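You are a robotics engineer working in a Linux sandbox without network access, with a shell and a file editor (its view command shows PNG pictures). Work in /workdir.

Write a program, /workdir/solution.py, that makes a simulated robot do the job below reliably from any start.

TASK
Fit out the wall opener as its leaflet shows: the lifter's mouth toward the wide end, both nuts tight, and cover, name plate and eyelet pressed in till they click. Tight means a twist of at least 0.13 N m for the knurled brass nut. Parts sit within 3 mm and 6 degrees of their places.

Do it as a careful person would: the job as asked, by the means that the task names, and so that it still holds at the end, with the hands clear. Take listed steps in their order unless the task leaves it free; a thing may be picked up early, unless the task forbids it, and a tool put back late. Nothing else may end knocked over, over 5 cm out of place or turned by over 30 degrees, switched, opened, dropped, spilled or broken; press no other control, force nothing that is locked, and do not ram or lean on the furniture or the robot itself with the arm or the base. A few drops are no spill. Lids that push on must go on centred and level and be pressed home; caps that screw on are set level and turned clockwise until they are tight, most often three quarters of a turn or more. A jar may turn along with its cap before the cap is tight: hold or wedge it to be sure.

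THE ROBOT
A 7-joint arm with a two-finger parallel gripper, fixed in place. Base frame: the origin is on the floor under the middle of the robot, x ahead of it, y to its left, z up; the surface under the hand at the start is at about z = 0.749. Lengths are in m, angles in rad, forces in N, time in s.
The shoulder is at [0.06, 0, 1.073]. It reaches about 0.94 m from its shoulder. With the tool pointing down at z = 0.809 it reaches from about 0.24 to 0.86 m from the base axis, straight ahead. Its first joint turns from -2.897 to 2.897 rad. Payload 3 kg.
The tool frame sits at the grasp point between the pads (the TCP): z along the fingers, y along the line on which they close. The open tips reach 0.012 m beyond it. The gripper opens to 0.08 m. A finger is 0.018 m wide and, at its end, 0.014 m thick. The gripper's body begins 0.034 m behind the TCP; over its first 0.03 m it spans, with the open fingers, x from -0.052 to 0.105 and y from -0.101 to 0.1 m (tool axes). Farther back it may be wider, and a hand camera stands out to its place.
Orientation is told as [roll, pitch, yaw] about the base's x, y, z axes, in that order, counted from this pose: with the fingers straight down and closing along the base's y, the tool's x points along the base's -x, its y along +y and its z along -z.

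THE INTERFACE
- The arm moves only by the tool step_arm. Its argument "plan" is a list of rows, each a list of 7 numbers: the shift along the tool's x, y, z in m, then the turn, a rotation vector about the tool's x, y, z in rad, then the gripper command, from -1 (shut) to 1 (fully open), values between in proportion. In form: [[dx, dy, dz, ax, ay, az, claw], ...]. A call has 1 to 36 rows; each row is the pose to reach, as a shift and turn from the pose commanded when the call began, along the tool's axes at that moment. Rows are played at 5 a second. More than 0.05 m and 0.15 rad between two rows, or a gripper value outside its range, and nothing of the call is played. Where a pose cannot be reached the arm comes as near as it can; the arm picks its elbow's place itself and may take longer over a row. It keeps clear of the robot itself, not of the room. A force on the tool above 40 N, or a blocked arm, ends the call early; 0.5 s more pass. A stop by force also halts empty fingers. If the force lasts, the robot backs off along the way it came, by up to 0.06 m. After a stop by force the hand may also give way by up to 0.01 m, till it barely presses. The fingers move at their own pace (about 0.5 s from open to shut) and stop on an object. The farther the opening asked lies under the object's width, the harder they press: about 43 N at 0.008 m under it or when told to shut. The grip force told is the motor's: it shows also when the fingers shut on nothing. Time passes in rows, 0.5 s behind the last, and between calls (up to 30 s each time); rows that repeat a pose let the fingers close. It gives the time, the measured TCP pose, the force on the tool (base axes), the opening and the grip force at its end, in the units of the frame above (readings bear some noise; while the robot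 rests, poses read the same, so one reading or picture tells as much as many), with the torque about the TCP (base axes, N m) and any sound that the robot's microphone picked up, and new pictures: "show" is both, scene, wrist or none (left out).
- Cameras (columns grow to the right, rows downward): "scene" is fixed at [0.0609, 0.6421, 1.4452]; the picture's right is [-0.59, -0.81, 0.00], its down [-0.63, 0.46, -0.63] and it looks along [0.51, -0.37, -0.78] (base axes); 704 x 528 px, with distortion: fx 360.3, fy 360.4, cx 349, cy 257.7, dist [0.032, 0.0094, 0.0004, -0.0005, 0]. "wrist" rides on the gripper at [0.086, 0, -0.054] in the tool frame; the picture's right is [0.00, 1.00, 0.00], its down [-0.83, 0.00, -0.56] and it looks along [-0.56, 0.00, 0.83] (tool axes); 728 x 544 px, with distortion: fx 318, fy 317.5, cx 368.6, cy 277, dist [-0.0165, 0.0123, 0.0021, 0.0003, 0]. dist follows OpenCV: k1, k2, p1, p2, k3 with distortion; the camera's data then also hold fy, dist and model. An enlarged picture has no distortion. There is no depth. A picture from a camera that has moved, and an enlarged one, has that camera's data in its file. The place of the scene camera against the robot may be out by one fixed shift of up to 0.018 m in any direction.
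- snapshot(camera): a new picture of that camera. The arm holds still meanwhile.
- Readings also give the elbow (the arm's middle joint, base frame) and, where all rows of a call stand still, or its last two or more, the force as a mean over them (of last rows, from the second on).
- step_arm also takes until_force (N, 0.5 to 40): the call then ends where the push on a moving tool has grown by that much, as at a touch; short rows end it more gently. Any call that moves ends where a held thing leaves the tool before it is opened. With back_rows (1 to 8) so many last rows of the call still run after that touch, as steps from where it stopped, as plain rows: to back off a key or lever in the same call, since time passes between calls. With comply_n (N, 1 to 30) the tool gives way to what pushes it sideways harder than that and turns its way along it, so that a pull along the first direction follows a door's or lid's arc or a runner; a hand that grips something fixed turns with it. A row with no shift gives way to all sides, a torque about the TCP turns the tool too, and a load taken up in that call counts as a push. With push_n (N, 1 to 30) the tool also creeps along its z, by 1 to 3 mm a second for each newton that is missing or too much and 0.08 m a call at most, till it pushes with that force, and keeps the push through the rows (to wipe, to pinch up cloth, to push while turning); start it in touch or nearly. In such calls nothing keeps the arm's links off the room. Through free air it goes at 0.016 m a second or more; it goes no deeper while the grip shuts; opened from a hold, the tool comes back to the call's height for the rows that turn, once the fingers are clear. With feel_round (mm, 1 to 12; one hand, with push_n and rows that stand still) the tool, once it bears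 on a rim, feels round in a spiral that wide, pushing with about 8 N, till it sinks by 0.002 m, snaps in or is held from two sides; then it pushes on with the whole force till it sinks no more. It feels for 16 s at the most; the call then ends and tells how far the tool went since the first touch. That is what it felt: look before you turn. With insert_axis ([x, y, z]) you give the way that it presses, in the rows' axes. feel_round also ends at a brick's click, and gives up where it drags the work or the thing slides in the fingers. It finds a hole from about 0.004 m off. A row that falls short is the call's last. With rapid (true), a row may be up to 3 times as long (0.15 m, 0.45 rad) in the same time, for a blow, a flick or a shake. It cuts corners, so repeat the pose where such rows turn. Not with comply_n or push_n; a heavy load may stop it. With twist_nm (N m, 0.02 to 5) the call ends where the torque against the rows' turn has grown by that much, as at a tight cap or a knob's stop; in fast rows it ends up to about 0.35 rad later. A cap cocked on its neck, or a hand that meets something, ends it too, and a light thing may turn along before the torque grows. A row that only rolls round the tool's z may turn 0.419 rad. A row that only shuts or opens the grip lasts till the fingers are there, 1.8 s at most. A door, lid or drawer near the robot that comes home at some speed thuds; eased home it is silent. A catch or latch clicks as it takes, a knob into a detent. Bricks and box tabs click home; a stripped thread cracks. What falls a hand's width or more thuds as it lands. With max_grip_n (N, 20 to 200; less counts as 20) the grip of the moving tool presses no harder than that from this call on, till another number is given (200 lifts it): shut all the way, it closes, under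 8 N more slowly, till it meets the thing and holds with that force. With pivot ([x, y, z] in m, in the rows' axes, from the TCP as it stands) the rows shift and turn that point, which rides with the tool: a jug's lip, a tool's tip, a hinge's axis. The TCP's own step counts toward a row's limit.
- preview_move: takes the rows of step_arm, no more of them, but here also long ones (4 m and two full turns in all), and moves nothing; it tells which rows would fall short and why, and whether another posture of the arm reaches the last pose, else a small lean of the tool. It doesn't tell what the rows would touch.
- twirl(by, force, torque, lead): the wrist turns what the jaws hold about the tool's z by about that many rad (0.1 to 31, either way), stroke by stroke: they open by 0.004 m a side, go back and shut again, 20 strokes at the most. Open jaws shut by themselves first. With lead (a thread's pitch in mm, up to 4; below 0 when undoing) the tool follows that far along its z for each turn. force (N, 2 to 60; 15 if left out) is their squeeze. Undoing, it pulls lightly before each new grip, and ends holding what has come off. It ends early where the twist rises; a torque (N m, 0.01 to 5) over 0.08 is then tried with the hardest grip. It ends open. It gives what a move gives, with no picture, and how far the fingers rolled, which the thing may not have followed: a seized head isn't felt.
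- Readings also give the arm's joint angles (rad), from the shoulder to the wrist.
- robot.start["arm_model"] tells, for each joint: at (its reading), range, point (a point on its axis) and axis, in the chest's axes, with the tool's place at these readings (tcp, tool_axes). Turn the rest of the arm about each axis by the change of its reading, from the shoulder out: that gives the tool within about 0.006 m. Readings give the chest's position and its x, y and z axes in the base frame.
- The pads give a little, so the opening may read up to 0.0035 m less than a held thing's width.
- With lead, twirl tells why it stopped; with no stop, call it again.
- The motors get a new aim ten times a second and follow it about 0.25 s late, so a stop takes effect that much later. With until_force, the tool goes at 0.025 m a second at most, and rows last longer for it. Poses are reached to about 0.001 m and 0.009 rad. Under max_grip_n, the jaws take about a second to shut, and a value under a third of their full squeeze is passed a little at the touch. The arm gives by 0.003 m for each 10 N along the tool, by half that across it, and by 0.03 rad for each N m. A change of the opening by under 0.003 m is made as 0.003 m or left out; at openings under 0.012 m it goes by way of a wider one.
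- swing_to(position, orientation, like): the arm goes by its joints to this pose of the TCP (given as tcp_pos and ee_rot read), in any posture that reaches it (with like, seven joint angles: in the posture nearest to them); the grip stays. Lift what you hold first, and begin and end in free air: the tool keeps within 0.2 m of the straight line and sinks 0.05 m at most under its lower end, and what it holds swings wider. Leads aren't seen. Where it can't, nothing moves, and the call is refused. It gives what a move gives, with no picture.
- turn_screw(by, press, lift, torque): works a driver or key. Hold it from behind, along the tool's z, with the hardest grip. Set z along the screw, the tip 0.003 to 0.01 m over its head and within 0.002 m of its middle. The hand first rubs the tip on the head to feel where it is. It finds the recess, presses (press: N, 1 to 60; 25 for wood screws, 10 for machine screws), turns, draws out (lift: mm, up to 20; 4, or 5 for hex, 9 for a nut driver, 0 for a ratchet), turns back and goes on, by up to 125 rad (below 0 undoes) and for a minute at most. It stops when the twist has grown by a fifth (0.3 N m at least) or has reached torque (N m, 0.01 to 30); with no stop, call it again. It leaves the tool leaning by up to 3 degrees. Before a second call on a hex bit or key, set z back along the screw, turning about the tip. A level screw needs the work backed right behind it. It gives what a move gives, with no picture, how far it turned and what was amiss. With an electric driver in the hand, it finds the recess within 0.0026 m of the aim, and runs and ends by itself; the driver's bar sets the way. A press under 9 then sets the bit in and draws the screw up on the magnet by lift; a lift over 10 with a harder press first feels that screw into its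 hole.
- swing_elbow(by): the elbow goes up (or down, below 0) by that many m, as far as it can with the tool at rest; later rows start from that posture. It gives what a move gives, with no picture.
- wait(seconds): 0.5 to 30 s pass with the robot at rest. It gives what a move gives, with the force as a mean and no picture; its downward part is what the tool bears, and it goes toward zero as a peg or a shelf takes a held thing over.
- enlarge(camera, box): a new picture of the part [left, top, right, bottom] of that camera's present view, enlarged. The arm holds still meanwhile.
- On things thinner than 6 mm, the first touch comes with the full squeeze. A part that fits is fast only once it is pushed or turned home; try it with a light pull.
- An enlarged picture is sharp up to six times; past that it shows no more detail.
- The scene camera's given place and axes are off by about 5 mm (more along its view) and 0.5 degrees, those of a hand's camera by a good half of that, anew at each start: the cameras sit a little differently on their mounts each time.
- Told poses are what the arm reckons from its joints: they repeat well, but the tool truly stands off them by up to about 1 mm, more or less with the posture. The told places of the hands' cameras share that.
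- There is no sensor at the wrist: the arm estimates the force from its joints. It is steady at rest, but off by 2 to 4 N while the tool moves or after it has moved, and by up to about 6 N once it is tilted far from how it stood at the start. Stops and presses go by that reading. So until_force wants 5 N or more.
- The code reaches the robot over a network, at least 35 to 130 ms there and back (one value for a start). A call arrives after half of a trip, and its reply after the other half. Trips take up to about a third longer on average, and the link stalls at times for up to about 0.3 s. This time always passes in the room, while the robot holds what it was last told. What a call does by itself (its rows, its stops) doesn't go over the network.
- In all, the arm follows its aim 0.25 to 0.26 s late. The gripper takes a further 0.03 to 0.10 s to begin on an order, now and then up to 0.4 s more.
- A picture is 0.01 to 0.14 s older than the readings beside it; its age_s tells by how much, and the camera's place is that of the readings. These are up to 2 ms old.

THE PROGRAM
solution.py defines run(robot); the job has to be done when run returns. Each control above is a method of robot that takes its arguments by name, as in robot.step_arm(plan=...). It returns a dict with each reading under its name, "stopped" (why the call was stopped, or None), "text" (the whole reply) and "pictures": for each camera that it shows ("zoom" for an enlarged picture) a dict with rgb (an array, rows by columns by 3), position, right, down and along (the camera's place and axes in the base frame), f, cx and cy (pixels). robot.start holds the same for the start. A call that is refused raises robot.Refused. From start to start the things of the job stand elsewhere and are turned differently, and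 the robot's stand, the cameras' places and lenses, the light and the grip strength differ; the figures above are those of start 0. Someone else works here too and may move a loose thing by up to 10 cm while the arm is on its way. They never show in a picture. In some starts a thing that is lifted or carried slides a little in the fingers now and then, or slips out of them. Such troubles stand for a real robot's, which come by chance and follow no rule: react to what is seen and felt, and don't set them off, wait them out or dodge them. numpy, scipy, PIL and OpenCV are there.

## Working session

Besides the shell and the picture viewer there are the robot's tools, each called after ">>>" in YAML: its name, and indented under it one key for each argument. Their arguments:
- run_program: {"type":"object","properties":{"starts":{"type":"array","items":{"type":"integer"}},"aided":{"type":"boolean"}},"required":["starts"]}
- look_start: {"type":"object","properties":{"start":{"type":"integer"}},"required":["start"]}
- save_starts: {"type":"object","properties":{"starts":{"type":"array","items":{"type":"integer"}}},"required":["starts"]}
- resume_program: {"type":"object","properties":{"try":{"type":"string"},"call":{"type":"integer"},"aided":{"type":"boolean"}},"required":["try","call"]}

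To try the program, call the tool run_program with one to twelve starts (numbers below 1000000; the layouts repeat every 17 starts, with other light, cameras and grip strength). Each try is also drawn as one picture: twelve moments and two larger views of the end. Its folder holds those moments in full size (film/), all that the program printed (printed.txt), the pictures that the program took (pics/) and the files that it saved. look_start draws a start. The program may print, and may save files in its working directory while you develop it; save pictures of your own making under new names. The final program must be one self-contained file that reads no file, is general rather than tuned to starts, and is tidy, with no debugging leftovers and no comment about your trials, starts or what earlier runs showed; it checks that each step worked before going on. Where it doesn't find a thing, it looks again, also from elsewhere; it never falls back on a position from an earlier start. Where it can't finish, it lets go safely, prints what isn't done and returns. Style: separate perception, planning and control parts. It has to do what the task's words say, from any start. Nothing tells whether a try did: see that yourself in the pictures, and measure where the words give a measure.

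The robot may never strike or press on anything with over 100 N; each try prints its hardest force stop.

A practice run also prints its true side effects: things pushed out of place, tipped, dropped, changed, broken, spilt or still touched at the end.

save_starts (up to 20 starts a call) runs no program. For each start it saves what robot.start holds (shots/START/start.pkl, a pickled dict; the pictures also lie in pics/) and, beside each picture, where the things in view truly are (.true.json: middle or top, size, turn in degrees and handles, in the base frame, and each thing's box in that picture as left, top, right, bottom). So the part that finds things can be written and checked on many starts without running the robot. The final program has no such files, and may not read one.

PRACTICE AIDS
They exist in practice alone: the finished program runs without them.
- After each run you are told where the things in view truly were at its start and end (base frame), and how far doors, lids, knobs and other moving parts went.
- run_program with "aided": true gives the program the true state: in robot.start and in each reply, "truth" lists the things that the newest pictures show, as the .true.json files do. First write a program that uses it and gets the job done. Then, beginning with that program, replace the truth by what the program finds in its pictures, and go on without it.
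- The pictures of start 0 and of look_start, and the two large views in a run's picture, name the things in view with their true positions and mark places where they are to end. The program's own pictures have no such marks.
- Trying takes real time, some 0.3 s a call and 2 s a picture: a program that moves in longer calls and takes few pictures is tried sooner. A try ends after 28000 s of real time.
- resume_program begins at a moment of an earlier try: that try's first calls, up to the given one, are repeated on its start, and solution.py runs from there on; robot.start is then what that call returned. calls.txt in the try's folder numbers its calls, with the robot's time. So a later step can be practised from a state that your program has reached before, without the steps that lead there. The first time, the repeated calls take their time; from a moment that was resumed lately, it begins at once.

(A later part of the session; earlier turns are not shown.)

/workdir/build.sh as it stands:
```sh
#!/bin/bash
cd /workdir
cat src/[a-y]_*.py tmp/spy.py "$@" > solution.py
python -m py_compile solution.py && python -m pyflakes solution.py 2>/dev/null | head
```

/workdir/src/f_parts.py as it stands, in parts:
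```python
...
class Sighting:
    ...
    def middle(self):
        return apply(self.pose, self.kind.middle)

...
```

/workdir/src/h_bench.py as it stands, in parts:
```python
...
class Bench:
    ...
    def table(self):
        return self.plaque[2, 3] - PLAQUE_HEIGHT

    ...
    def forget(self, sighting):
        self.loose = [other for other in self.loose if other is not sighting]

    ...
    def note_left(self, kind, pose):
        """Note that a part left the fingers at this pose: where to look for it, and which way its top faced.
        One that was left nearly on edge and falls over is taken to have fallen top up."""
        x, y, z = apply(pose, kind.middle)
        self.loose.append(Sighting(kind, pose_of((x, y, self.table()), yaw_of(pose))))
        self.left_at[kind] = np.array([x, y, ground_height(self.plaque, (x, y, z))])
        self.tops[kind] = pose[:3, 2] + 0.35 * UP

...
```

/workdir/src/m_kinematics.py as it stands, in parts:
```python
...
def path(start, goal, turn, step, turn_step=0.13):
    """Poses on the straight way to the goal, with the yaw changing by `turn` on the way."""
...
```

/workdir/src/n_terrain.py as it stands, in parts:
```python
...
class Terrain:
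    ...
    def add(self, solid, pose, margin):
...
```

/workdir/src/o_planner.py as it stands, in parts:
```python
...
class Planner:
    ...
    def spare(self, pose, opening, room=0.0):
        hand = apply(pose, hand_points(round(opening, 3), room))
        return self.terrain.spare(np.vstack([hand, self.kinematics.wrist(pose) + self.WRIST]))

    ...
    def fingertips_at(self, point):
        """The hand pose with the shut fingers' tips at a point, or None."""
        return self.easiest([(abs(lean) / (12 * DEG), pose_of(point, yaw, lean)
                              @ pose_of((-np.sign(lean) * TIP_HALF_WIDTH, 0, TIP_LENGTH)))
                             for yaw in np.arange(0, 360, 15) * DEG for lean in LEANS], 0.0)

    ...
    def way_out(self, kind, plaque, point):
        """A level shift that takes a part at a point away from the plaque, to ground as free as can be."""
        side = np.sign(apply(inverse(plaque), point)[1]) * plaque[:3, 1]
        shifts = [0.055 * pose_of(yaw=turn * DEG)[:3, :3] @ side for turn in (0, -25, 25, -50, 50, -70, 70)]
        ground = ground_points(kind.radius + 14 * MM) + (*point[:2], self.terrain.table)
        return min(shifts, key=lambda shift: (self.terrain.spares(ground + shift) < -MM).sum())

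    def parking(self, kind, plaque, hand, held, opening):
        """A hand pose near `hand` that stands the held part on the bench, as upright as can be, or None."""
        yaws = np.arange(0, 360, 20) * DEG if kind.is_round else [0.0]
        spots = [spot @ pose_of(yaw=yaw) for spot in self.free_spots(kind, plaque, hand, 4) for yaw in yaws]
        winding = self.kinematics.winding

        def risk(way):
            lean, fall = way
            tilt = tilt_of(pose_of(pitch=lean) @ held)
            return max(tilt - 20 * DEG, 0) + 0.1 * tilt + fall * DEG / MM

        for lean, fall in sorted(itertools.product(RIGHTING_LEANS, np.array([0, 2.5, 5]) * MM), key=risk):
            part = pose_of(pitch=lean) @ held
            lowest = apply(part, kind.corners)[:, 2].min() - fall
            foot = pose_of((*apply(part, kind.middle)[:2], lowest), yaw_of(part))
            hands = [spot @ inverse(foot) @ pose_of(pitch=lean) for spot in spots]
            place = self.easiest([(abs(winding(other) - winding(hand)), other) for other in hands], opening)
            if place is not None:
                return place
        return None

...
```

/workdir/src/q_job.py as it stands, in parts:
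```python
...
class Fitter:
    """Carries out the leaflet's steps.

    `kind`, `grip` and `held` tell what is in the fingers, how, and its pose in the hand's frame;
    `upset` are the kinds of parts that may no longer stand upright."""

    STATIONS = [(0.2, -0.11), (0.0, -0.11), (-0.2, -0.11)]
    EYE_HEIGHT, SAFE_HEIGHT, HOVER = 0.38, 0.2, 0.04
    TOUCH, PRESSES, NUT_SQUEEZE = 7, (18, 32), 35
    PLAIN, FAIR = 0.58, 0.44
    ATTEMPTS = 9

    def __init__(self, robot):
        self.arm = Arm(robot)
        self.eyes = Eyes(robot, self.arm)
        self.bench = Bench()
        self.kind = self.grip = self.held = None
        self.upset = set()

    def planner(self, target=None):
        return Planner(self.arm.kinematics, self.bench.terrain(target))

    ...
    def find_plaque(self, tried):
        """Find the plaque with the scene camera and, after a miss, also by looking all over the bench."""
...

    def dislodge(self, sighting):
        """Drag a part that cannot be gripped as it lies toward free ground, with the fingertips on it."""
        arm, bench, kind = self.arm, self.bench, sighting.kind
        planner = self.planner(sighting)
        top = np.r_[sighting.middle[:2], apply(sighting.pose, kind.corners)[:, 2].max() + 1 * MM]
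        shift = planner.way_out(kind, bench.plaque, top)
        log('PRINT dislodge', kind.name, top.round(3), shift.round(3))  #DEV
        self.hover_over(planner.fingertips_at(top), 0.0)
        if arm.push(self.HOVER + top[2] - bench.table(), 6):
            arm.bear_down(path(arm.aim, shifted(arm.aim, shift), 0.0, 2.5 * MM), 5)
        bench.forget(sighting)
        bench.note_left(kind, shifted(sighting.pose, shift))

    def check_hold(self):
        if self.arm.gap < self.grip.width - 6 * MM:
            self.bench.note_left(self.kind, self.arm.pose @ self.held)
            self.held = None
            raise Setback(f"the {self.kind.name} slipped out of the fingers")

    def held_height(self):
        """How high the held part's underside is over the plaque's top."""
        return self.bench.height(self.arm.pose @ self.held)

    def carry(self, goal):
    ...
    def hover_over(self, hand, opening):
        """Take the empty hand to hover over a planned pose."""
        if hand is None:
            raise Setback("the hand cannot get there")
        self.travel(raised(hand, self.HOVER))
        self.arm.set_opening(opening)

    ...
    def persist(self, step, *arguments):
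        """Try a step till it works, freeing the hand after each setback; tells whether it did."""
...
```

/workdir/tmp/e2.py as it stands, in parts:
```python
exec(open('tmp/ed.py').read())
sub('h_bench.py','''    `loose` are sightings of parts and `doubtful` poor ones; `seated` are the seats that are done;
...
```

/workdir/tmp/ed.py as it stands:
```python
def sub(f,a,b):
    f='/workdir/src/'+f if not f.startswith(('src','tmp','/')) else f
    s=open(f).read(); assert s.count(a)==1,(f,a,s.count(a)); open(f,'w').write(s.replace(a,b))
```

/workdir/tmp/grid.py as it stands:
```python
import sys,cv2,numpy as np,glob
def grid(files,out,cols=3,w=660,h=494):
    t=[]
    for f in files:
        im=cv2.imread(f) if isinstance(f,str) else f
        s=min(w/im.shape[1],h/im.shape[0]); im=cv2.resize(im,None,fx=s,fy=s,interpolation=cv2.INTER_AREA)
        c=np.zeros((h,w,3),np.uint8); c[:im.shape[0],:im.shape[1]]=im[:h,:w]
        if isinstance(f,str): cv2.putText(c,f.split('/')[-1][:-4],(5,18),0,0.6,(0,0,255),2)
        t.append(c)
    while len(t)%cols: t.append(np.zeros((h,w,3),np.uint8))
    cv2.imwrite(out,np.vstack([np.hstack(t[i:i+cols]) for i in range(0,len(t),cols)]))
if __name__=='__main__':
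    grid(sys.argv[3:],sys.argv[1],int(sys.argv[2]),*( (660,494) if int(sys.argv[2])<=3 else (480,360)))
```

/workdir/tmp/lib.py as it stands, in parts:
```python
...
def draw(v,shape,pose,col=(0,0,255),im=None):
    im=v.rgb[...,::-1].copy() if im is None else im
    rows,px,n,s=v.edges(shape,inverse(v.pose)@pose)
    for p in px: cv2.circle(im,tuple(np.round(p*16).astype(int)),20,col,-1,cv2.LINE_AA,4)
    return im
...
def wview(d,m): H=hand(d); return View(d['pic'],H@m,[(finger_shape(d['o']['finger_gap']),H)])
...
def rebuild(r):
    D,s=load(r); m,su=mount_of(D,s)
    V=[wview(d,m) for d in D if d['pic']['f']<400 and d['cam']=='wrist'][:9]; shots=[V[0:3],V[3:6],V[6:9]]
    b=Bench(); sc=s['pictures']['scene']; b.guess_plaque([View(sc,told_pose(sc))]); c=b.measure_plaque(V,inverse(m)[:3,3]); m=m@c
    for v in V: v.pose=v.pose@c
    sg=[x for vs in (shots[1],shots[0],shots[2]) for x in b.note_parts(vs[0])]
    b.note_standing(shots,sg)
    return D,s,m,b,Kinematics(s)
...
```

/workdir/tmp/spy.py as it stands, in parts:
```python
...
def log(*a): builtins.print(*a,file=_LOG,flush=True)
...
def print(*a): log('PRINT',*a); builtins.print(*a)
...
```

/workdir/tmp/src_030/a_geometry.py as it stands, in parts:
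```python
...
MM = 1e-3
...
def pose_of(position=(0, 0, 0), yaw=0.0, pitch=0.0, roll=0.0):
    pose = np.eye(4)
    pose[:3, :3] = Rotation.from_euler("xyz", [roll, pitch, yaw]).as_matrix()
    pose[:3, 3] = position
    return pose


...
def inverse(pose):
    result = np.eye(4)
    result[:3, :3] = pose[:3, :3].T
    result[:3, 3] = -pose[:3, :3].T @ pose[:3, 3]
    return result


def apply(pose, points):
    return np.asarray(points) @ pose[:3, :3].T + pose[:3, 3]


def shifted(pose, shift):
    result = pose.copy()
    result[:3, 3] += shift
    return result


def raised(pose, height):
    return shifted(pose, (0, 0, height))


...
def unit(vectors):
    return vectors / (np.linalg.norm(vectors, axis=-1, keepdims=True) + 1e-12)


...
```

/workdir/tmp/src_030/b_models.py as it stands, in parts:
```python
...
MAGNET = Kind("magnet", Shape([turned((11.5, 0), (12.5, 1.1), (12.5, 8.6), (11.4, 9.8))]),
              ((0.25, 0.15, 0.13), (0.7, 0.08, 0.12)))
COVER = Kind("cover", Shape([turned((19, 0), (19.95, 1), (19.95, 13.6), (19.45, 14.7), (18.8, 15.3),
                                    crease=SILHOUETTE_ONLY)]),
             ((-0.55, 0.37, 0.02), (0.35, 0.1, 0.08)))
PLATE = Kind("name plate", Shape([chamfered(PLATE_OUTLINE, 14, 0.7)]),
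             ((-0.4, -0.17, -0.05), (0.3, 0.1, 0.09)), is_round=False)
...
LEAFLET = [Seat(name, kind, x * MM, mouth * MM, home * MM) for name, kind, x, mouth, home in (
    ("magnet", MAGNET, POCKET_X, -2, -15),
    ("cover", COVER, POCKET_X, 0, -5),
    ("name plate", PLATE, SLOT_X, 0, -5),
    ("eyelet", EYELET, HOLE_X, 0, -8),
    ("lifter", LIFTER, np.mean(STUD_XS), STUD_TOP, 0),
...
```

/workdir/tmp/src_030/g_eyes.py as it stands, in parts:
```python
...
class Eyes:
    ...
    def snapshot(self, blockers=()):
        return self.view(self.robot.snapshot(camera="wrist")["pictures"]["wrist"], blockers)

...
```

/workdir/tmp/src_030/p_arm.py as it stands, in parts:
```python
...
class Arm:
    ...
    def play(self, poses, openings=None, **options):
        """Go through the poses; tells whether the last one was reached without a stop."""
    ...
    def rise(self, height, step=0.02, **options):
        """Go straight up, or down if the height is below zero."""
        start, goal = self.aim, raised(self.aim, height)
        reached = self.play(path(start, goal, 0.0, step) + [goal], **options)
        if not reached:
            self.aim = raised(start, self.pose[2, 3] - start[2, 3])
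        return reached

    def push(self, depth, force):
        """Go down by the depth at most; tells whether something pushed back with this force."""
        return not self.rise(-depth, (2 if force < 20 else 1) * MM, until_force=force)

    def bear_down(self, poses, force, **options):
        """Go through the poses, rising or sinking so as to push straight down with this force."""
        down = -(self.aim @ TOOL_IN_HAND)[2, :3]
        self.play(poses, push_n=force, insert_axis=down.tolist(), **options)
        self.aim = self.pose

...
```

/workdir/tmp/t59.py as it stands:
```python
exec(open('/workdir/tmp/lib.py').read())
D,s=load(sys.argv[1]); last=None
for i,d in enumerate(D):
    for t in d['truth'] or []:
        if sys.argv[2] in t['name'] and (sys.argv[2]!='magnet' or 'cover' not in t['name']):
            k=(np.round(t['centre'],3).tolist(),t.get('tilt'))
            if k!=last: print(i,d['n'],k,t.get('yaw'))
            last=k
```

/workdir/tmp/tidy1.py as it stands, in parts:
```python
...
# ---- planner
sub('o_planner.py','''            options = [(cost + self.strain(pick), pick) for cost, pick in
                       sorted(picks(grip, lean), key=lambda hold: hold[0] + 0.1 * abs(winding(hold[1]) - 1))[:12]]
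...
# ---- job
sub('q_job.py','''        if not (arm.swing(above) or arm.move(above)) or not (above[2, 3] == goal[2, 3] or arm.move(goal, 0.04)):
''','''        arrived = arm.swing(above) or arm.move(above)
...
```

>>> run_program:
  starts: [25,8,42,59,76,93]
  aided: true

```text
start 25: the program ran to its end; ended at 125 s after 77 calls; force stops 0; side effects: none; picture: runs/038_start25/film.png
truly, at the start (base frame, m): pot magnet middle [0.459, 0.448, 0.745], turned -115.0 degrees; hooded iron lifter middle [0.465, 0.544, 0.752], turned -92.0 degrees; walnut magnet cover middle [0.408, 0.389, 0.748], turned -162.0 degrees; green name plate middle [0.496, 0.381, 0.747], turned -145.0 degrees; brass hanging eyelet middle [0.433, 0.681, 0.748], turned 23.0 degrees; knurled brass nut middle [0.387, 0.461, 0.748], turned 47.0 degrees
truly, at the end (base frame, m): pot magnet middle [0.63, 0.508, 0.759], turned -117.0 degrees; hooded iron lifter middle [0.465, 0.544, 0.752], turned -92.0 degrees; walnut magnet cover middle [0.408, 0.389, 0.748], turned -162.0 degrees; green name plate middle [0.496, 0.381, 0.747], turned -145.0 degrees; brass hanging eyelet middle [0.433, 0.681, 0.748], turned 23.0 degrees; knurled brass nut middle [0.478, 0.725, 0.748], turned -24.0 degrees; knurled brass nut middle [0.387, 0.461, 0.748], turned 47.0 degrees; opener plaque middle [0.63, 0.56, 0.766], turned -90.0 degrees; caddy end panel middle [0.485, 0.305, 0.808], turned 0.0 degrees; leaflet middle [0.881, 0.562, 0.873], turned -92.0 degrees; caddy cross divider middle [0.665, 0.305, 0.779], turned 0.0 degrees; caddy end panel middle [0.643, 0.26, 0.808], turned 0.0 degrees; caddy cross divider middle [0.463, 0.26, 0.779], turned 0.0 degrees; pine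 slat middle [0.55, 0.215, 0.758], turned -90.0 degrees
Setback: the magnet slipped out of the fingers.
The wall opener is fitted out.

start 8: the program ran to its end; ended at 124 s after 77 calls; force stops 0; side effects: none; picture: runs/038_start8/film.png
truly, at the start (base frame, m): pot magnet middle [0.459, 0.448, 0.745], turned -115.0 degrees; hooded iron lifter middle [0.465, 0.545, 0.752], turned -92.0 degrees; walnut magnet cover middle [0.408, 0.389, 0.748], turned -162.0 degrees; green name plate middle [0.496, 0.381, 0.747], turned -145.0 degrees; brass hanging eyelet middle [0.433, 0.681, 0.748], turned 23.0 degrees; knurled brass nut middle [0.478, 0.725, 0.748], turned -24.0 degrees; knurled brass nut middle [0.387, 0.462, 0.748], turned 47.0 degrees; caddy end panel middle [0.485, 0.305, 0.808], turned 0.0 degrees; caddy cross divider middle [0.463, 0.26, 0.779], turned 0.0 degrees; pine slat middle [0.55, 0.216, 0.758], turned -90.0 degrees; pine slat middle [0.55, 0.178, 0.758], turned -90.0 degrees; caddy end panel middle [0.643, 0.26, 0.808], turned 0.0 degrees; pine slat middle [0.55, 0.141, 0.758], turned -90.0 degrees; caddy cross divider middle [0.665, 0.305, 0.779], turned 0.0 degrees; walnut slat middle [0.55, 0.103, 0.758], turned -90.0 degrees; walnut slat middle [0.55, 0.066, 0.758], turned -90.0 degrees
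truly, at the end (base frame, m): pot magnet middle [0.63, 0.509, 0.759], turned -132.0 degrees; hooded iron lifter middle [0.465, 0.545, 0.752], turned -92.0 degrees; walnut magnet cover middle [0.408, 0.389, 0.748], turned -162.0 degrees; green name plate middle [0.496, 0.381, 0.747], turned -145.0 degrees; brass hanging eyelet middle [0.433, 0.681, 0.748], turned 23.0 degrees; knurled brass nut middle [0.478, 0.725, 0.748], turned -24.0 degrees; knurled brass nut middle [0.387, 0.462, 0.748], turned 47.0 degrees; opener plaque middle [0.63, 0.561, 0.766], turned -90.0 degrees; caddy end panel middle [0.485, 0.305, 0.808], turned 0.0 degrees; leaflet middle [0.881, 0.562, 0.873], turned -92.0 degrees; caddy cross divider middle [0.665, 0.305, 0.779], turned 0.0 degrees; caddy end panel middle [0.643, 0.26, 0.808], turned 0.0 degrees; caddy cross divider middle [0.463, 0.26, 0.779], turned 0.0 degrees; pine slat middle [0.55, 0.216, 0.758], turned -90.0 degrees
Setback: the magnet slipped out of the fingers.
The wall opener is fitted out.

start 42: the program ran to its end; ended at 197 s after 127 calls; force stops 0; side effects: none; picture: runs/038_start42/film.png
truly, at the start (base frame, m): pot magnet middle [0.459, 0.448, 0.745], turned -115.0 degrees; hooded iron lifter middle [0.465, 0.545, 0.752], turned -92.0 degrees; walnut magnet cover middle [0.408, 0.389, 0.748], turned -162.0 degrees; green name plate middle [0.496, 0.381, 0.747], turned -145.0 degrees; brass hanging eyelet middle [0.433, 0.681, 0.748], turned 23.0 degrees; knurled brass nut middle [0.478, 0.725, 0.748], turned -24.0 degrees; knurled brass nut middle [0.387, 0.462, 0.748], turned 47.0 degrees; caddy end panel middle [0.485, 0.305, 0.808], turned 0.0 degrees; caddy cross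 divider middle [0.463, 0.26, 0.779], turned 0.0 degrees; pine slat middle [0.55, 0.216, 0.758], turned -90.0 degrees; pine slat middle [0.55, 0.178, 0.758], turned -90.0 degrees; caddy end panel middle [0.643, 0.26, 0.808], turned 0.0 degrees; pine slat middle [0.55, 0.141, 0.758], turned -90.0 degrees; walnut slat middle [0.55, 0.103, 0.758], turned -90.0 degrees; walnut slat middle [0.55, 0.066, 0.758], turned -90.0 degrees; pine slat middle [0.55, 0.028, 0.758], turned -90.0 degrees
truly, at the end (base frame, m): pot magnet middle [0.63, 0.509, 0.759], turned -131.0 degrees; hooded iron lifter middle [0.465, 0.545, 0.752], turned -92.0 degrees; walnut magnet cover middle [0.408, 0.389, 0.748], turned -162.0 degrees; green name plate middle [0.496, 0.381, 0.747], turned -145.0 degrees; brass hanging eyelet middle [0.433, 0.681, 0.748], turned 23.0 degrees; knurled brass nut middle [0.478, 0.725, 0.748], turned -24.0 degrees; knurled brass nut middle [0.387, 0.462, 0.748], turned 47.0 degrees; opener plaque middle [0.63, 0.56, 0.766], turned -90.0 degrees; caddy end panel middle [0.485, 0.305, 0.808], turned 0.0 degrees; caddy cross divider middle [0.665, 0.305, 0.779], turned 0.0 degrees; leaflet middle [0.881, 0.562, 0.873], turned -92.0 degrees; caddy end panel middle [0.643, 0.26, 0.808], turned 0.0 degrees; caddy cross divider middle [0.463, 0.26, 0.779], turned 0.0 degrees; pine slat middle [0.55, 0.216, 0.758], turned -90.0 degrees
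Setback: the magnet is no longer where it was.
Setback: the magnet slipped out of the fingers.
The wall opener is fitted out.

start 59: the program ran to its end; ended at 160 s after 99 calls; force stops 0; side effects: none; picture: runs/038_start59/film.png
truly, at the start (base frame, m): pot magnet middle [0.459, 0.448, 0.745], turned -115.0 degrees; hooded iron lifter middle [0.465, 0.545, 0.752], turned -92.0 degrees; walnut magnet cover middle [0.408, 0.389, 0.748], turned -162.0 degrees; green name plate middle [0.496, 0.381, 0.747], turned -145.0 degrees; brass hanging eyelet middle [0.433, 0.681, 0.748], turned 23.0 degrees; knurled brass nut middle [0.478, 0.725, 0.748], turned -24.0 degrees; knurled brass nut middle [0.387, 0.462, 0.748], turned 47.0 degrees; pine slat middle [0.55, 0.028, 0.758], turned -90.0 degrees; walnut slat middle [0.55, 0.066, 0.758], turned -90.0 degrees; walnut slat middle [0.55, 0.103, 0.758], turned -90.0 degrees; pine slat middle [0.55, 0.141, 0.758], turned -90.0 degrees; pine slat middle [0.55, 0.178, 0.758], turned -90.0 degrees; caddy cross divider middle [0.463, 0.26, 0.779], turned 0.0 degrees; caddy end panel middle [0.485, 0.305, 0.808], turned 0.0 degrees; pine slat middle [0.55, 0.216, 0.758], turned -90.0 degrees; caddy end panel middle [0.643, 0.26, 0.808], turned 0.0 degrees
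truly, at the end (base frame, m): pot magnet middle [0.63, 0.508, 0.759], turned -138.0 degrees; hooded iron lifter middle [0.465, 0.545, 0.752], turned -92.0 degrees; walnut magnet cover middle [0.408, 0.389, 0.748], turned -162.0 degrees; green name plate middle [0.496, 0.381, 0.747], turned -145.0 degrees; brass hanging eyelet middle [0.433, 0.681, 0.748], turned 23.0 degrees; knurled brass nut middle [0.478, 0.725, 0.748], turned -24.0 degrees; knurled brass nut middle [0.387, 0.462, 0.748], turned 47.0 degrees; opener plaque middle [0.63, 0.56, 0.766], turned -90.0 degrees; caddy end panel middle [0.485, 0.305, 0.808], turned 0.0 degrees; leaflet middle [0.881, 0.562, 0.873], turned -92.0 degrees; caddy cross divider middle [0.665, 0.305, 0.779], turned 0.0 degrees; caddy end panel middle [0.643, 0.26, 0.808], turned 0.0 degrees; caddy cross divider middle [0.463, 0.26, 0.779], turned 0.0 degrees; pine slat middle [0.55, 0.216, 0.758], turned -90.0 degrees
Setback: the magnet slipped out of the fingers.
The wall opener is fitted out.

start 76: the program ran to its end; ended at 115 s after 72 calls; force stops 0; side effects: none; picture: runs/038_start76/film.png
truly, at the start (base frame, m): pot magnet middle [0.459, 0.448, 0.745], turned -115.0 degrees; hooded iron lifter middle [0.465, 0.544, 0.752], turned -92.0 degrees; walnut magnet cover middle [0.408, 0.389, 0.748], turned -162.0 degrees; green name plate middle [0.496, 0.381, 0.747], turned -145.0 degrees; brass hanging eyelet middle [0.433, 0.681, 0.748], turned 23.0 degrees; knurled brass nut middle [0.478, 0.725, 0.748], turned -24.0 degrees; knurled brass nut middle [0.387, 0.461, 0.748], turned 47.0 degrees; caddy end panel middle [0.485, 0.305, 0.808], turned 0.0 degrees; caddy cross divider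 middle [0.463, 0.26, 0.779], turned 0.0 degrees; pine slat middle [0.55, 0.215, 0.758], turned -90.0 degrees; caddy end panel middle [0.643, 0.26, 0.808], turned 0.0 degrees; pine slat middle [0.55, 0.178, 0.758], turned -90.0 degrees; pine slat middle [0.55, 0.14, 0.758], turned -90.0 degrees; caddy cross divider middle [0.665, 0.305, 0.779], turned 0.0 degrees; walnut slat middle [0.55, 0.103, 0.758], turned -90.0 degrees; walnut slat middle [0.55, 0.065, 0.758], turned -90.0 degrees
truly, at the end (base frame, m): pot magnet middle [0.63, 0.508, 0.759], turned 8.0 degrees; hooded iron lifter middle [0.465, 0.544, 0.752], turned -92.0 degrees; walnut magnet cover middle [0.408, 0.389, 0.748], turned -162.0 degrees; green name plate middle [0.496, 0.381, 0.747], turned -145.0 degrees; brass hanging eyelet middle [0.433, 0.681, 0.748], turned 23.0 degrees; knurled brass nut middle [0.478, 0.725, 0.748], turned -24.0 degrees; knurled brass nut middle [0.387, 0.461, 0.748], turned 47.0 degrees; opener plaque middle [0.63, 0.56, 0.766], turned -90.0 degrees; caddy end panel middle [0.485, 0.305, 0.808], turned 0.0 degrees; leaflet middle [0.881, 0.562, 0.873], turned -92.0 degrees; caddy cross divider middle [0.665, 0.305, 0.779], turned 0.0 degrees; caddy end panel middle [0.643, 0.26, 0.808], turned 0.0 degrees; caddy cross divider middle [0.463, 0.26, 0.779], turned 0.0 degrees; pine slat middle [0.55, 0.215, 0.758], turned -90.0 degrees
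Setback: the magnet slipped out of the fingers.
The wall opener is fitted out.

start 93: the program ran to its end; ended at 143 s after 86 calls; force stops 0; side effects: none; picture: runs/038_start93/film.png
truly, at the start (base frame, m): pot magnet middle [0.459, 0.448, 0.745], turned -115.0 degrees; hooded iron lifter middle [0.465, 0.545, 0.752], turned -92.0 degrees; walnut magnet cover middle [0.408, 0.389, 0.748], turned -162.0 degrees; green name plate middle [0.496, 0.381, 0.747], turned -145.0 degrees; brass hanging eyelet middle [0.433, 0.681, 0.748], turned 23.0 degrees; knurled brass nut middle [0.478, 0.725, 0.748], turned -24.0 degrees; knurled brass nut middle [0.387, 0.462, 0.748], turned 47.0 degrees; caddy end panel middle [0.485, 0.305, 0.808], turned 0.0 degrees; caddy cross divider middle [0.463, 0.26, 0.779], turned 0.0 degrees; pine slat middle [0.55, 0.216, 0.758], turned -90.0 degrees; caddy end panel middle [0.643, 0.26, 0.808], turned 0.0 degrees; pine slat middle [0.55, 0.178, 0.758], turned -90.0 degrees
truly, at the end (base frame, m): pot magnet middle [0.63, 0.509, 0.759], turned -61.0 degrees; hooded iron lifter middle [0.465, 0.545, 0.752], turned -92.0 degrees; walnut magnet cover middle [0.408, 0.389, 0.748], turned -162.0 degrees; green name plate middle [0.496, 0.381, 0.747], turned -145.0 degrees; brass hanging eyelet middle [0.433, 0.681, 0.748], turned 23.0 degrees; knurled brass nut middle [0.478, 0.725, 0.748], turned -24.0 degrees; knurled brass nut middle [0.387, 0.462, 0.748], turned 47.0 degrees; opener plaque middle [0.63, 0.56, 0.766], turned -90.0 degrees; caddy end panel middle [0.485, 0.305, 0.808], turned 0.0 degrees; leaflet middle [0.881, 0.562, 0.873], turned -92.0 degrees; caddy cross divider middle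 [0.665, 0.305, 0.779], turned 0.0 degrees; caddy end panel middle [0.643, 0.26, 0.808], turned 0.0 degrees; caddy cross divider middle [0.463, 0.26, 0.779], turned 0.0 degrees; pine slat middle [0.55, 0.216, 0.758], turned -90.0 degrees
Setback: the magnet slipped out of the fingers.
The wall opener is fitted out.
```

```bash
cd /workdir && for s in 25 8 42 59 76 93; do echo == $s; python tmp/t59.py 038_start$s magnet | head -4; grep "^confirm\|PRINT drop" runs/038_start$s/log.txt | cut -c1-150; done
```

```text
== 25
0 1 ([0.459, 0.448, 0.745], 0) -115.0
14 43 ([0.559, 0.493, 0.774], 0) -122.0
22 68 ([0.63, 0.508, 0.786], 0) -122.0
23 73 ([0.63, 0.508, 0.759], 0) -117.0
confirm [('magnet', [0.4611, 0.4469, 0.7406], 0, 0, 0.8, 1.0)]
confirm [('magnet', [0.4603, 0.447, 0.7406], 0, 0, 0.84, 1.0)]
PRINT drop magnet 0.066 -0.071
confirm [('magnet', [0.5604, 0.4931, 0.7705], -154, 0, 0.75, 1.0)]
confirm [('magnet', [0.5599, 0.4931, 0.769], 0, 0, 0.8, 1.0)]
confirm [('magnet', [0.5596, 0.4933, 0.769], 0, 0, 0.81, 1.0)]
== 8
0 1 ([0.459, 0.448, 0.745], 0) -115.0
14 43 ([0.54, 0.488, 0.763], 0) -126.0
22 68 ([0.629, 0.509, 0.785], 1) -132.0
23 73 ([0.63, 0.509, 0.759], 0) -132.0
confirm [('magnet', [0.4593, 0.4483, 0.7412], 0, 0, 0.74, 1.0)]
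confirm [('magnet', [0.4596, 0.4478, 0.7412], 0, 0, 0.77, 1.0)]
PRINT drop magnet 0.073 -0.089
confirm [('magnet', [0.5397, 0.488, 0.7596], 103, 0, 0.75, 1.0)]
confirm [('magnet', [0.5398, 0.488, 0.7585], 0, 0, 0.76, 1.0)]
confirm [('magnet', [0.5398, 0.4882, 0.7585], 0, 0, 0.76, 1.0)]
== 42
0 1 ([0.459, 0.448, 0.745], 0) -115.0
14 30 ([0.407, 0.507, 0.745], 0) -121.0
24 73 ([0.543, 0.538, 0.763], 0) -123.0
41 118 ([0.63, 0.509, 0.786], 0) -129.0
confirm [('magnet', [0.4591, 0.4478, 0.7399], 0, 0, 0.81, 1.0)]
confirm [('magnet', [0.4663, 0.4534, 0.7399], 0, 0, 0.0, 0.48)]
confirm [('magnet', [0.4068, 0.5072, 0.7406], -166, 0, 0.72, 1.0)]
confirm [('magnet', [0.4063, 0.5069, 0.7401], 0, 0, 0.76, 1.0)]
confirm [('magnet', [0.4064, 0.5071, 0.7401], 0, 0, 0.82, 1.0)]
PRINT drop magnet 0.023 -0.087
confirm [('magnet', [0.5429, 0.5382, 0.7589], 154, 0, 0.83, 1.0)]
confirm [('magnet', [0.5426, 0.5378, 0.7579], 0, 0, 0.81, 1.0)]
confirm [('magnet', [0.5429, 0.538, 0.7579], 0, 0, 0.89, 1.0)]
== 59
0 1 ([0.459, 0.448, 0.745], 0) -115.0
14 43 ([0.556, 0.53, 0.769], 35) -135.0
20 68 ([0.496, 0.47, 0.745], 0) -133.0
27 90 ([0.63, 0.508, 0.786], 0) -139.0
confirm [('magnet', [0.4587, 0.4485, 0.7408], 0, 0, 0.7, 1.0)]
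confirm [('magnet', [0.4593, 0.4479, 0.7408], 0, 0, 0.84, 1.0)]
PRINT drop magnet 0.032 -0.063
confirm [('magnet', [0.558, 0.5295, 0.7664], 164, 36, 0.71, 0.98)]
confirm [('magnet', [0.4957, 0.4702, 0.7409], 103, 0, 0.72, 1.0)]
confirm [('magnet', [0.4956, 0.4704, 0.7405], 0, 0, 0.84, 1.0)]
confirm [('magnet', [0.4956, 0.4702, 0.7405], 0, 0, 0.84, 1.0)]
== 76
0 1 ([0.459, 0.448, 0.745], 0) -115.0
14 43 ([0.507, 0.472, 0.745], 180) 14.0
21 63 ([0.63, 0.509, 0.785], 180) 8.0
22 68 ([0.63, 0.508, 0.759], 180) 8.0
confirm [('magnet', [0.4597, 0.448, 0.7406], 0, 0, 0.75, 1.0)]
confirm [('magnet', [0.459, 0.4473, 0.7406], 0, 0, 0.83, 1.0)]
PRINT drop magnet 0.079 -0.091
confirm [('magnet', [0.5065, 0.472, 0.74], 0, 0, 0.78, 1.0)]
confirm [('magnet', [0.5066, 0.4719, 0.7399], 0, 0, 0.88, 1.0)]
== 93
0 1 ([0.459, 0.448, 0.745], 0) -115.0
15 45 ([0.513, 0.497, 0.745], 180) -54.0
28 77 ([0.63, 0.509, 0.786], 180) -60.0
29 82 ([0.63, 0.509, 0.759], 180) -61.0
confirm [('magnet', [0.4594, 0.4488, 0.7388], 0, 0, 0.8, 1.0)]
confirm [('magnet', [0.4586, 0.4488, 0.7388], 0, 0, 0.8, 1.0)]
PRINT drop magnet 0.057 -0.09
confirm [('magnet', [0.5292, 0.4982, 0.7491], 0, 91, 0.21, 0.55)]
confirm [('magnet', [0.5126, 0.4975, 0.7409], 0, 0, 0.81, 1.0)]
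confirm [('magnet', [0.5122, 0.4974, 0.7395], 0, 0, 0.83, 1.0)]
```

```bash
cd /workdir && cat > tmp/res1.py <<'EOF'

def _run(robot):
    robot.start['pictures']=robot.snapshot(camera='wrist')['pictures']
    f=Fitter(robot); b=f.bench
    f.arm.rise(0.1); f.find_plaque(0)
    b.note_left(MAGNET,b.plaque@pose_of((0.066,-0.071,0.012))); f.upset.add(MAGNET); f.ATTEMPTS=3
    print(f.persist(f.fit,LEAFLET[0]))
EOF
./build.sh tmp/res1.py; sed -n 42,46p runs/030_start25/calls.txt
```

```text
42 76.2 s step_arm
43 76.3 s enlarge
44 77.9 s step_arm
45 81.5 s swing_to
46 81.6 s snapshot
```

>>> resume_program:
  try: "030_start25"
  call: 43
  aided: true

```text
start 25: the program ran to its end; ended at 209 s after 75 calls; force stops 0; side effects: none; picture: runs/039_start25/film.png
truly, at the start (base frame, m): pot magnet middle [0.459, 0.448, 0.745], turned -115.0 degrees; hooded iron lifter middle [0.465, 0.544, 0.752], turned -92.0 degrees; walnut magnet cover middle [0.408, 0.389, 0.748], turned -162.0 degrees; green name plate middle [0.496, 0.381, 0.747], turned -145.0 degrees; brass hanging eyelet middle [0.433, 0.681, 0.748], turned 23.0 degrees; knurled brass nut middle [0.387, 0.461, 0.748], turned 47.0 degrees
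truly, at the end (base frame, m): pot magnet middle [0.63, 0.508, 0.759], turned -120.0 degrees; hooded iron lifter middle [0.465, 0.544, 0.752], turned -92.0 degrees; walnut magnet cover middle [0.408, 0.389, 0.748], turned -162.0 degrees; green name plate middle [0.496, 0.381, 0.747], turned -145.0 degrees; brass hanging eyelet middle [0.433, 0.681, 0.748], turned 23.0 degrees; knurled brass nut middle [0.478, 0.725, 0.748], turned -24.0 degrees; knurled brass nut middle [0.387, 0.461, 0.748], turned 47.0 degrees; opener plaque middle [0.63, 0.56, 0.766], turned -90.0 degrees; caddy end panel middle [0.643, 0.26, 0.808], turned 0.0 degrees; caddy end panel middle [0.485, 0.305, 0.808], turned 0.0 degrees; caddy cross divider middle [0.463, 0.26, 0.779], turned 0.0 degrees; pine slat middle [0.55, 0.215, 0.758], turned -90.0 degrees; pine slat middle [0.55, 0.178, 0.758], turned -90.0 degrees; pine slat middle [0.55, 0.14, 0.758], turned -90.0 degrees; walnut grip middle [0.707, 0.115, 0.765], turned -2.0 degrees; walnut slat middle [0.55, 0.103, 0.758], turned -90.0 degrees
True
```

```bash
cd /workdir && grep "^confirm\|PRINT\|PLAN" runs/039_start25/log.txt | cut -c1-200;  python tmp/t59.py 039_start25 magnet | head
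```

```text
confirm [('magnet', [0.5586, 0.4951, 0.7691], 175, 55, 0.67, 0.93)]
PLAN right magnet Grip(width=0.025, tips=0.0025, yaw=0.0, x=0.0, y=0.0, cost=0.0, play=0.011, leans=(-0.2792526803190927, 0.7853981633974483)) 14.0 lean -22 15 tilt 55 18
confirm [('magnet', [0.4246, 0.4695, 0.7409], 103, 0, 0.72, 1.0)]
PLAN magnet True Grip(width=0.025, tips=0.0025, yaw=0.0, x=0.0, y=0.0, cost=0.0, play=0.011, leans=(-0.2792526803190927, 0.7853981633974483)) 0.0 lean 0
confirm [('magnet', [0.4244, 0.4695, 0.7403], 0, 0, 0.82, 1.0)]
PLAN magnet True Grip(width=0.025, tips=0.0025, yaw=0.0, x=0.0, y=0.0, cost=0.0, play=0.011, leans=(-0.2792526803190927, 0.7853981633974483)) 0.0 lean 0
confirm [('magnet', [0.4244, 0.4693, 0.7403], 0, 0, 0.8, 1.0)]
PRINT True
0 1 ([0.553, 0.496, 0.77], 55) -112.0
17 48 ([0.424, 0.47, 0.745], 0) -108.0
24 70 ([0.631, 0.508, 0.785], 1) -120.0
25 75 ([0.63, 0.508, 0.759], 0) -120.0
```

```bash
cd /workdir && cat > tmp/t62.py <<'EOF'
exec(open('/workdir/tmp/lib.py').read())
D,s,m,b,kin=rebuild('030_start38')
b.seated=LEAFLET[:2]; b.loose=[x for x in b.loose if x.kind not in (MAGNET,COVER,PLATE)]
ims=[]
for i,d in enumerate(D):
    c=d.get('kept',{}).get('confirm')
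    if c and c['kind']=='name plate' and i>60 and i<125:
        P=c['pose']; print(i,d['n'],apply(inverse(b.plaque),apply(P,PLATE.middle)).round(3),(inverse(b.plaque)@P)[:3,:3].round(2).tolist(),round(c['score'],2))
        if len(ims)<4 and c['score']>0.45: ims+=[draw(wview(e,m),PLATE.shape,P) for e in D[i-3:i+1]]
grid(ims,'tmp/o.png',4,440,330)
EOF
python tmp/t62.py; sed -n 366,376p runs/030_start38/log.txt | cut -c1-230
```

```text
61 209 [-0.012 -0.236 -0.021] [[0.0, 1.0, 0.0], [-1.0, 0.0, 0.0], [0.0, 0.0, 1.0]] 0.65
67 235 [ 0.085 -0.103 -0.005] [[-0.01, 0.14, -0.99], [-0.67, 0.73, 0.11], [0.74, 0.66, 0.09]] 0.58
82 277 [ 0.082 -0.108 -0.006] [[-0.04, 0.05, -1.0], [-0.54, 0.84, 0.06], [0.84, 0.54, -0.0]] 0.49
88 300 [ 0.082 -0.108 -0.007] [[-0.03, -0.05, 1.0], [-0.54, -0.84, -0.06], [0.84, -0.54, -0.0]] 0.53
94 323 [ 0.082 -0.106 -0.009] [[-0.05, 0.04, -1.0], [-0.66, 0.75, 0.07], [0.75, 0.66, -0.01]] 0.35
98 331 [ 0.195 -0.044 -0.006] [[1.0, 0.0, -0.02], [-0.0, 1.0, 0.0], [0.02, -0.0, 1.0]] 0.07
103 341 [ 0.223 -0.265 -0.027] [[0.0, 1.0, -0.0], [-0.86, 0.0, -0.52], [-0.52, 0.0, 0.86]] 0.07
107 349 [ 0.303 -0.258 -0.022] [[-1.0, -0.01, 0.01], [0.01, 0.01, 1.0], [-0.01, 1.0, -0.01]] 0.07
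113 361 [-0.223 -0.204 -0.022] [[-0.95, 0.0, 0.31], [0.0, -1.0, 0.0], [0.31, 0.0, 0.95]] 0.07
116 366 [ 0.081 -0.112 -0.021] [[-0.99, 0.16, 0.0], [-0.16, -0.99, 0.0], [0.0, 0.0, 1.0]] 0.26
119 371 [ 0.09  -0.112 -0.021] [[0.87, 0.5, 0.0], [-0.5, 0.87, 0.0], [0.0, 0.0, 1.0]] 0.31
   trial name plate -210 0.25 [0.6091 0.4147 0.7416] [-0.56  0.83 -0.  ] 124
   trial name plate -100 0.32 [0.6041 0.4265 0.7635] [ 0.59 -0.81 -0.05] -12
confirm [('name plate', [0.6055, 0.4207, 0.7626], -56, 85, 0.7, 0.83)]
PRINT dislodge name plate [0.601 0.426 0.794] [-0.055  0.005  0.   ]
   #236 swing 0  421.9 [0.6015, 0.426, 0.9403] [ 0.   0.1 89.9] F [-2.8  1.9  0.2] Tz 0.32 0.0796 0.1 [ 0.6  0.6  0.   1.6 -0.   1.  -0.9]  
   #237 step_ 4  423.3 [0.6012, 0.4262, 0.8465] [ 0.   0.2 89.8] F [-2.4 -0.9  1. ] Tz 0.32 0.0796 0.1   
   #238 step_ 2 {'max_grip_n': 200} 424.7 [0.6011, 0.4262, 0.8465] [ 0.   0.2 89.8] F [-2.4 -0.8  1. ] Tz 0.31 0.0 33.7   
   #239 step_ 36 {'until_force': 6} 430.5 [0.6015, 0.4263, 0.801] [ 0.   0.1 89.8] F [ 0.5 -0.5  1.5] Tz 0.38 0.0 33.2 [ 0.6  0.8  0.   1.6 -0.   0.7 -0.9] stopped in row 27: the force on the tool changed by as much as was asked; 
   #240 step_ 22 {'push_n': 5, 'insert_axis': [-0.0, -0.0, 1.0]} 435.5 [0.5461, 0.4312, 0.7771] [ 0.   0.2 89.8] F [-1.  -1.   1.2] Tz 0.26 0.0 33.4 [ 0.7  0.7  0.   1.8 -0.1  0.6 -0.8]  
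PRINT Setback: the tumbled name plate cannot be reached.
   #241 step_ 2 {'max_grip_n': 200} 436.5 [0.5462, 0.4311, 0.7769] [ 0.   0.2 89.8] F [-0.9 -1.   1.2] Tz 0.26 0.0 33.4   
```

View /workdir/tmp/o.png

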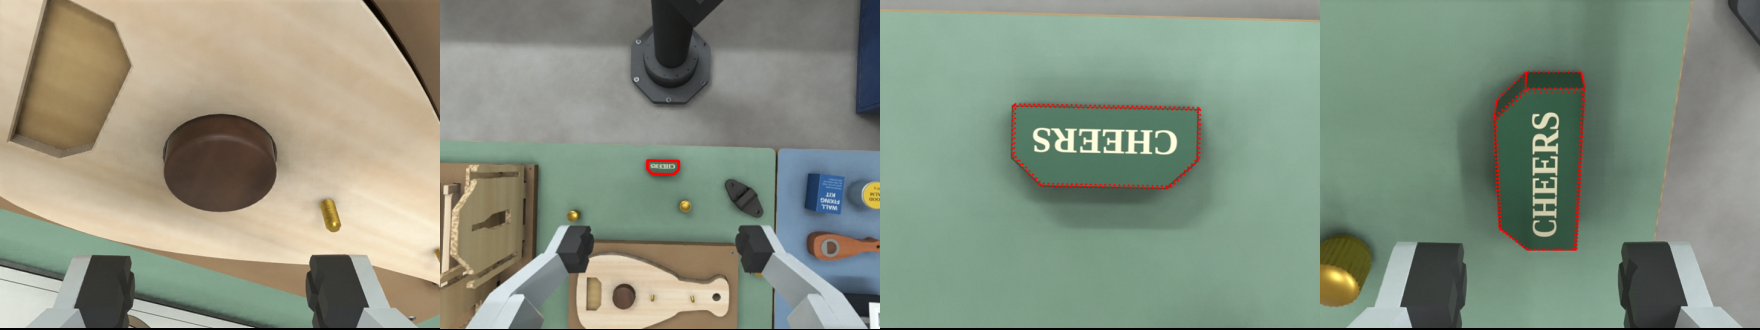

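```bash
cd /workdir && cat > tmp/e3.py <<'EOF'
exec(open('tmp/ed.py').read())
s=open('src/q_job.py').read()
a=s.index('    def dislodge(self, sighting):'); b=s.index('    def check_hold(self):')
s=s[:a]+'''    def dislodge(self, sighting):
        """Move a part that cannot be gripped as it lies toward free ground with the shut fingers:
        by turns they drag on its top and push it from behind."""
        arm, bench, kind = self.arm, self.bench, sighting.kind
        corners = apply(sighting.pose, kind.corners)
        top = np.r_[sighting.middle[:2], corners[:, 2].max() + 1 * MM]
        shift = self.planner(sighting).way_out(kind, bench.plaque, top)
        log('PRINT dislodge', kind.name, top.round(3), shift.round(3), self.dragged)  #DEV
        bench.forget(sighting)
        bench.note_left(kind, shifted(sighting.pose, shift))
        planner, self.dragged = self.planner(), not self.dragged
        if self.dragged:
            self.hover_over(planner.fingertips_at(top), 0.0)
            if arm.push(self.HOVER + top[2] - bench.table(), 6):
                arm.bear_down(path(arm.aim, shifted(arm.aim, shift), 0.0, 2.5 * MM), 5)
        else:
            back = -unit(shift) * (((top - corners) @ unit(shift)).max() + 18 * MM)
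            self.hover_over(planner.fingertips_at(np.r_[(top + back)[:2], top[2] + 15 * MM]), 0.0)
            poses = planner.skim(arm.aim, shift - back)
            if not arm.push(arm.aim[2, 3] - poses[0][2, 3], 6):
                arm.play(poses, until_force=15)

'''+s[b:]
open('src/q_job.py','w').write(s)
sub('q_job.py','''        self.upset = set()
''','''        self.upset = set()
        self.dragged = False
''')
sub('q_job.py','''    `upset` are the kinds of parts that may no longer stand upright."""''','''    `upset` are the kinds of parts that may no longer stand upright;
    `dragged` tells how the last part was dislodged."""''')
sub('o_planner.py','''    def parking(self, kind''','''    def skim(self, hand, shift):
        """Poses that take the shut hand along a level shift, just over whatever is on the way."""
        return [raised(pose, 2 * MM - self.spare(pose, 0.0, 1.2 * MM))
                for pose in [hand, *path(hand, shifted(hand, shift), 0.0, 4 * MM)]]

    def parking(self, kind''')
EOF
python tmp/e3.py
cat > tmp/res1.py <<'EOF'

def _run(robot):
    robot.start['pictures']=robot.snapshot(camera='wrist')['pictures']
    f=Fitter(robot); b=f.bench; b.seated=LEAFLET[:2]
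    f.arm.rise(0.1); f.find_plaque(0)
    b.note_left(PLATE,b.plaque@pose_of((0.104,-0.09,0.012))); f.upset.add(PLATE); f.ATTEMPTS=7
    print(f.persist(f.fit,LEAFLET[2]))
EOF
./build.sh tmp/res1.py; sed -n 222,226p runs/030_start38/calls.txt
```

```text
222 390.8 s step_arm
223 392.2 s step_arm
224 392.2 s enlarge
225 393.8 s step_arm
226 397.7 s swing_to
```

>>> resume_program:
  try: "030_start38"
  call: 224
  aided: true

```text
start 38: the program ran to its end; ended at 1242 s after 378 calls; force stops 0; side effects: none; picture: runs/040_start38/film.png
truly, at the start (base frame, m): pot magnet middle [0.553, 0.342, 0.745], turned 153.0 degrees; hooded iron lifter middle [0.366, 0.555, 0.752], turned -90.0 degrees; walnut magnet cover middle [0.546, 0.42, 0.748], turned -163.0 degrees; green name plate middle [0.44, 0.4, 0.747], turned -135.0 degrees; brass hanging eyelet middle [0.441, 0.67, 0.748], turned -147.0 degrees; knurled brass nut middle [0.46, 0.483, 0.748], turned 150.0 degrees; knurled brass nut middle [0.629, 0.349, 0.748], turned 80.0 degrees; caddy cross divider middle [0.709, 0.228, 0.779], turned 45.0 degrees; caddy end panel middle [0.693, 0.276, 0.808], turned 45.0 degrees
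truly, at the end (base frame, m): hooded iron lifter middle [0.366, 0.555, 0.752], turned -90.0 degrees; walnut magnet cover middle [0.653, 0.522, 0.772], turned 57.0 degrees; green name plate middle [0.693, 0.482, 0.771], turned -45.0 degrees; brass hanging eyelet middle [0.441, 0.67, 0.748], turned -147.0 degrees; knurled brass nut middle [0.46, 0.483, 0.748], turned 150.0 degrees; knurled brass nut middle [0.629, 0.349, 0.748], turned 80.0 degrees; opener plaque middle [0.616, 0.558, 0.766], turned -45.0 degrees; caddy cross divider middle [0.82, 0.403, 0.779], turned 45.0 degrees; caddy end panel middle [0.837, 0.356, 0.808], turned 45.0 degrees; caddy end panel middle [0.693, 0.276, 0.808], turned 45.0 degrees; pine slat middle [0.802, 0.258, 0.758], turned -45.0 degrees; caddy cross divider middle [0.709, 0.228, 0.779], turned 45.0 degrees; leaflet middle [0.805, 0.749, 0.873], turned -45.0 degrees; pine slat middle [0.829, 0.232, 0.758], turned -45.0 degrees; pine slat middle [0.855, 0.205, 0.758], turned -45.0 degrees; walnut grip middle [0.984, 0.298, 0.765], turned 43.0 degrees
truly, parts that move: brown carton right bottom flap turns from 90 (shut) to 0 (open) degrees: -0 at the start, -0 to -0 on the way, -0 at the end; brown carton back bottom flap turns from 90 (shut) to 0 (open) degrees: 0 at the start, 0 to 0 on the way, 0 at the end; brown carton right wall turns from 90 (shut) to 0 (open) degrees: 2 at the start, 2 to 2 on the way, 2 at the end; brown carton back wall turns from 90 (shut) to 0 (open) degrees: 178 at the start, 178 to 178 on the way, 178 at the end; brown carton right top flap turns from 90 (shut) to 0 (open) degrees: -0 at the start, -0 to -0 on the way, -0 at the end
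Setback: the tumbled name plate cannot be reached.
Setback: the tumbled name plate cannot be reached.
Setback: no name plate can be made out.
Setback: the tumbled name plate cannot be reached.
Setback: the name plate did not click.
True
```

```bash
cd /workdir && grep "PRINT\|PLAN\|^pressed" runs/040_start38/log.txt | sed -E 's/Grip\(.*\)\)//' | cut -c1-200;  python tmp/t59.py 040_start38 plate | head -30; grep -A8 "dislodge.*True" runs/040_start38/log.txt | cut -c1-200 | head -12
```

```text
PRINT dislodge name plate [0.601 0.426 0.794] [-0.055  0.005  0.   ] False
PRINT Setback: the tumbled name plate cannot be reached.
PRINT dislodge name plate [0.599 0.427 0.794] [-0.055  0.005  0.   ] True
PRINT Setback: the tumbled name plate cannot be reached.
PRINT dislodge name plate [0.595 0.425 0.789] [-0.055  0.005  0.   ] False
PRINT Setback: no name plate can be made out.
PRINT dislodge name plate [0.595 0.425 0.79 ] [-0.055  0.005  0.   ] True
PRINT Setback: the tumbled name plate cannot be reached.
PLAN name plate True  2.3 lean 8
pressed 18 784.3 0
pressed 32 783.8 0
pressed 18 791.3 0
pressed 32 791.3 0
PRINT Setback: the name plate did not click.
PLAN right name plate  74.9 lean -29 50 tilt 180 101
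PLAN name plate True  2.0 lean -8
pressed 18 785.7 0
pressed 32 784.4 1
PRINT True
0 1 ([0.602, 0.425, 0.763], 85) -135.0
17 46 ([0.599, 0.427, 0.763], 90) -141.0
23 69 ([0.593, 0.423, 0.761], 90) -138.0
99 243 ([0.557, 0.436, 0.747], 180) 156.0
110 271 ([0.691, 0.481, 0.788], 180) -45.0
111 279 ([0.693, 0.482, 0.771], 180) -45.0
113 308 ([0.585, 0.398, 0.747], 180) -90.0
128 354 ([0.537, 0.388, 0.747], 0) 0.0
134 371 ([0.693, 0.482, 0.788], 0) -45.0
135 378 ([0.693, 0.482, 0.771], 0) -45.0
PRINT dislodge name plate [0.599 0.427 0.794] [-0.055  0.005  0.   ] True
   #58 swing 0  503.6 [0.6386, 0.4238, 0.9402] [ 0.1  0.1 90. ] F [-1.7  0.2 -0.8] Tz 0.19 0.0798 0.1 [ 0.6  0.7  0.   1.5 -0.   1.  -0.9]  
   #59 step_ 3  504.8 [0.6387, 0.4239, 0.8604] [ 0.1  0.1 89.9] F [-1.2 -1.  -0.3] Tz 0.26 0.0798 0.0   
   #60 step_ 2 {'max_grip_n': 200} 506.1 [0.6388, 0.4239, 0.8606] [ 0.   0.1 89.9] F [-1.1 -0.9 -0.2] Tz 0.26 0.0 24.6   
   #61 step_ 36 {'until_force': 6} 513.9 [0.6389, 0.4243, 0.7909] [ 0.   0.1 89.9] F [-2.2 -1.5  1.6] Tz 0.53 0.0 23.8 [ 0.6  0.9  0.   1.5 -0.   0.8 -0.9]  
   #62 step_ 1 {'until_force': 6} 514.7 [0.6388, 0.4242, 0.7907] [ 0.1  0.1 89.9] F [-2.3 -1.6  1.6] Tz 0.53 0.0 24.3   
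   #63 step_ 25 {'until_force': 15} 520.5 [0.5788, 0.4295, 0.7902] [-0.3  0.  89.9] F [-1.8 -1.6  1.5] Tz 0.38 0.0 24.6 [ 0.7  0.8  0.   1.7 -0.   0.7 -0.9] stopped in row 17: the force on the tool ch
PRINT Setback: the tumbled name plate cannot be reached.
   #64 step_ 2 {'max_grip_n': 200} 521.5 [0.5792, 0.4296, 0.7904] [-0.3  0.  89.9] F [-2.2 -1.5  1.5] Tz 0.38 0.0 24.4   
--
PRINT dislodge name plate [0.595 0.425 0.79 ] [-0.055  0.005  0.   ] True
   #231 swing 0  932.5 [0.6346, 0.4215, 0.9402] [ 0.   0.2 89.9] F [-2.6 -0.7 -2. ] Tz 0.33 0.0796 0.2 [ 0.6  0.6  0.   1.5 -0.   1.  -0.9]  
```

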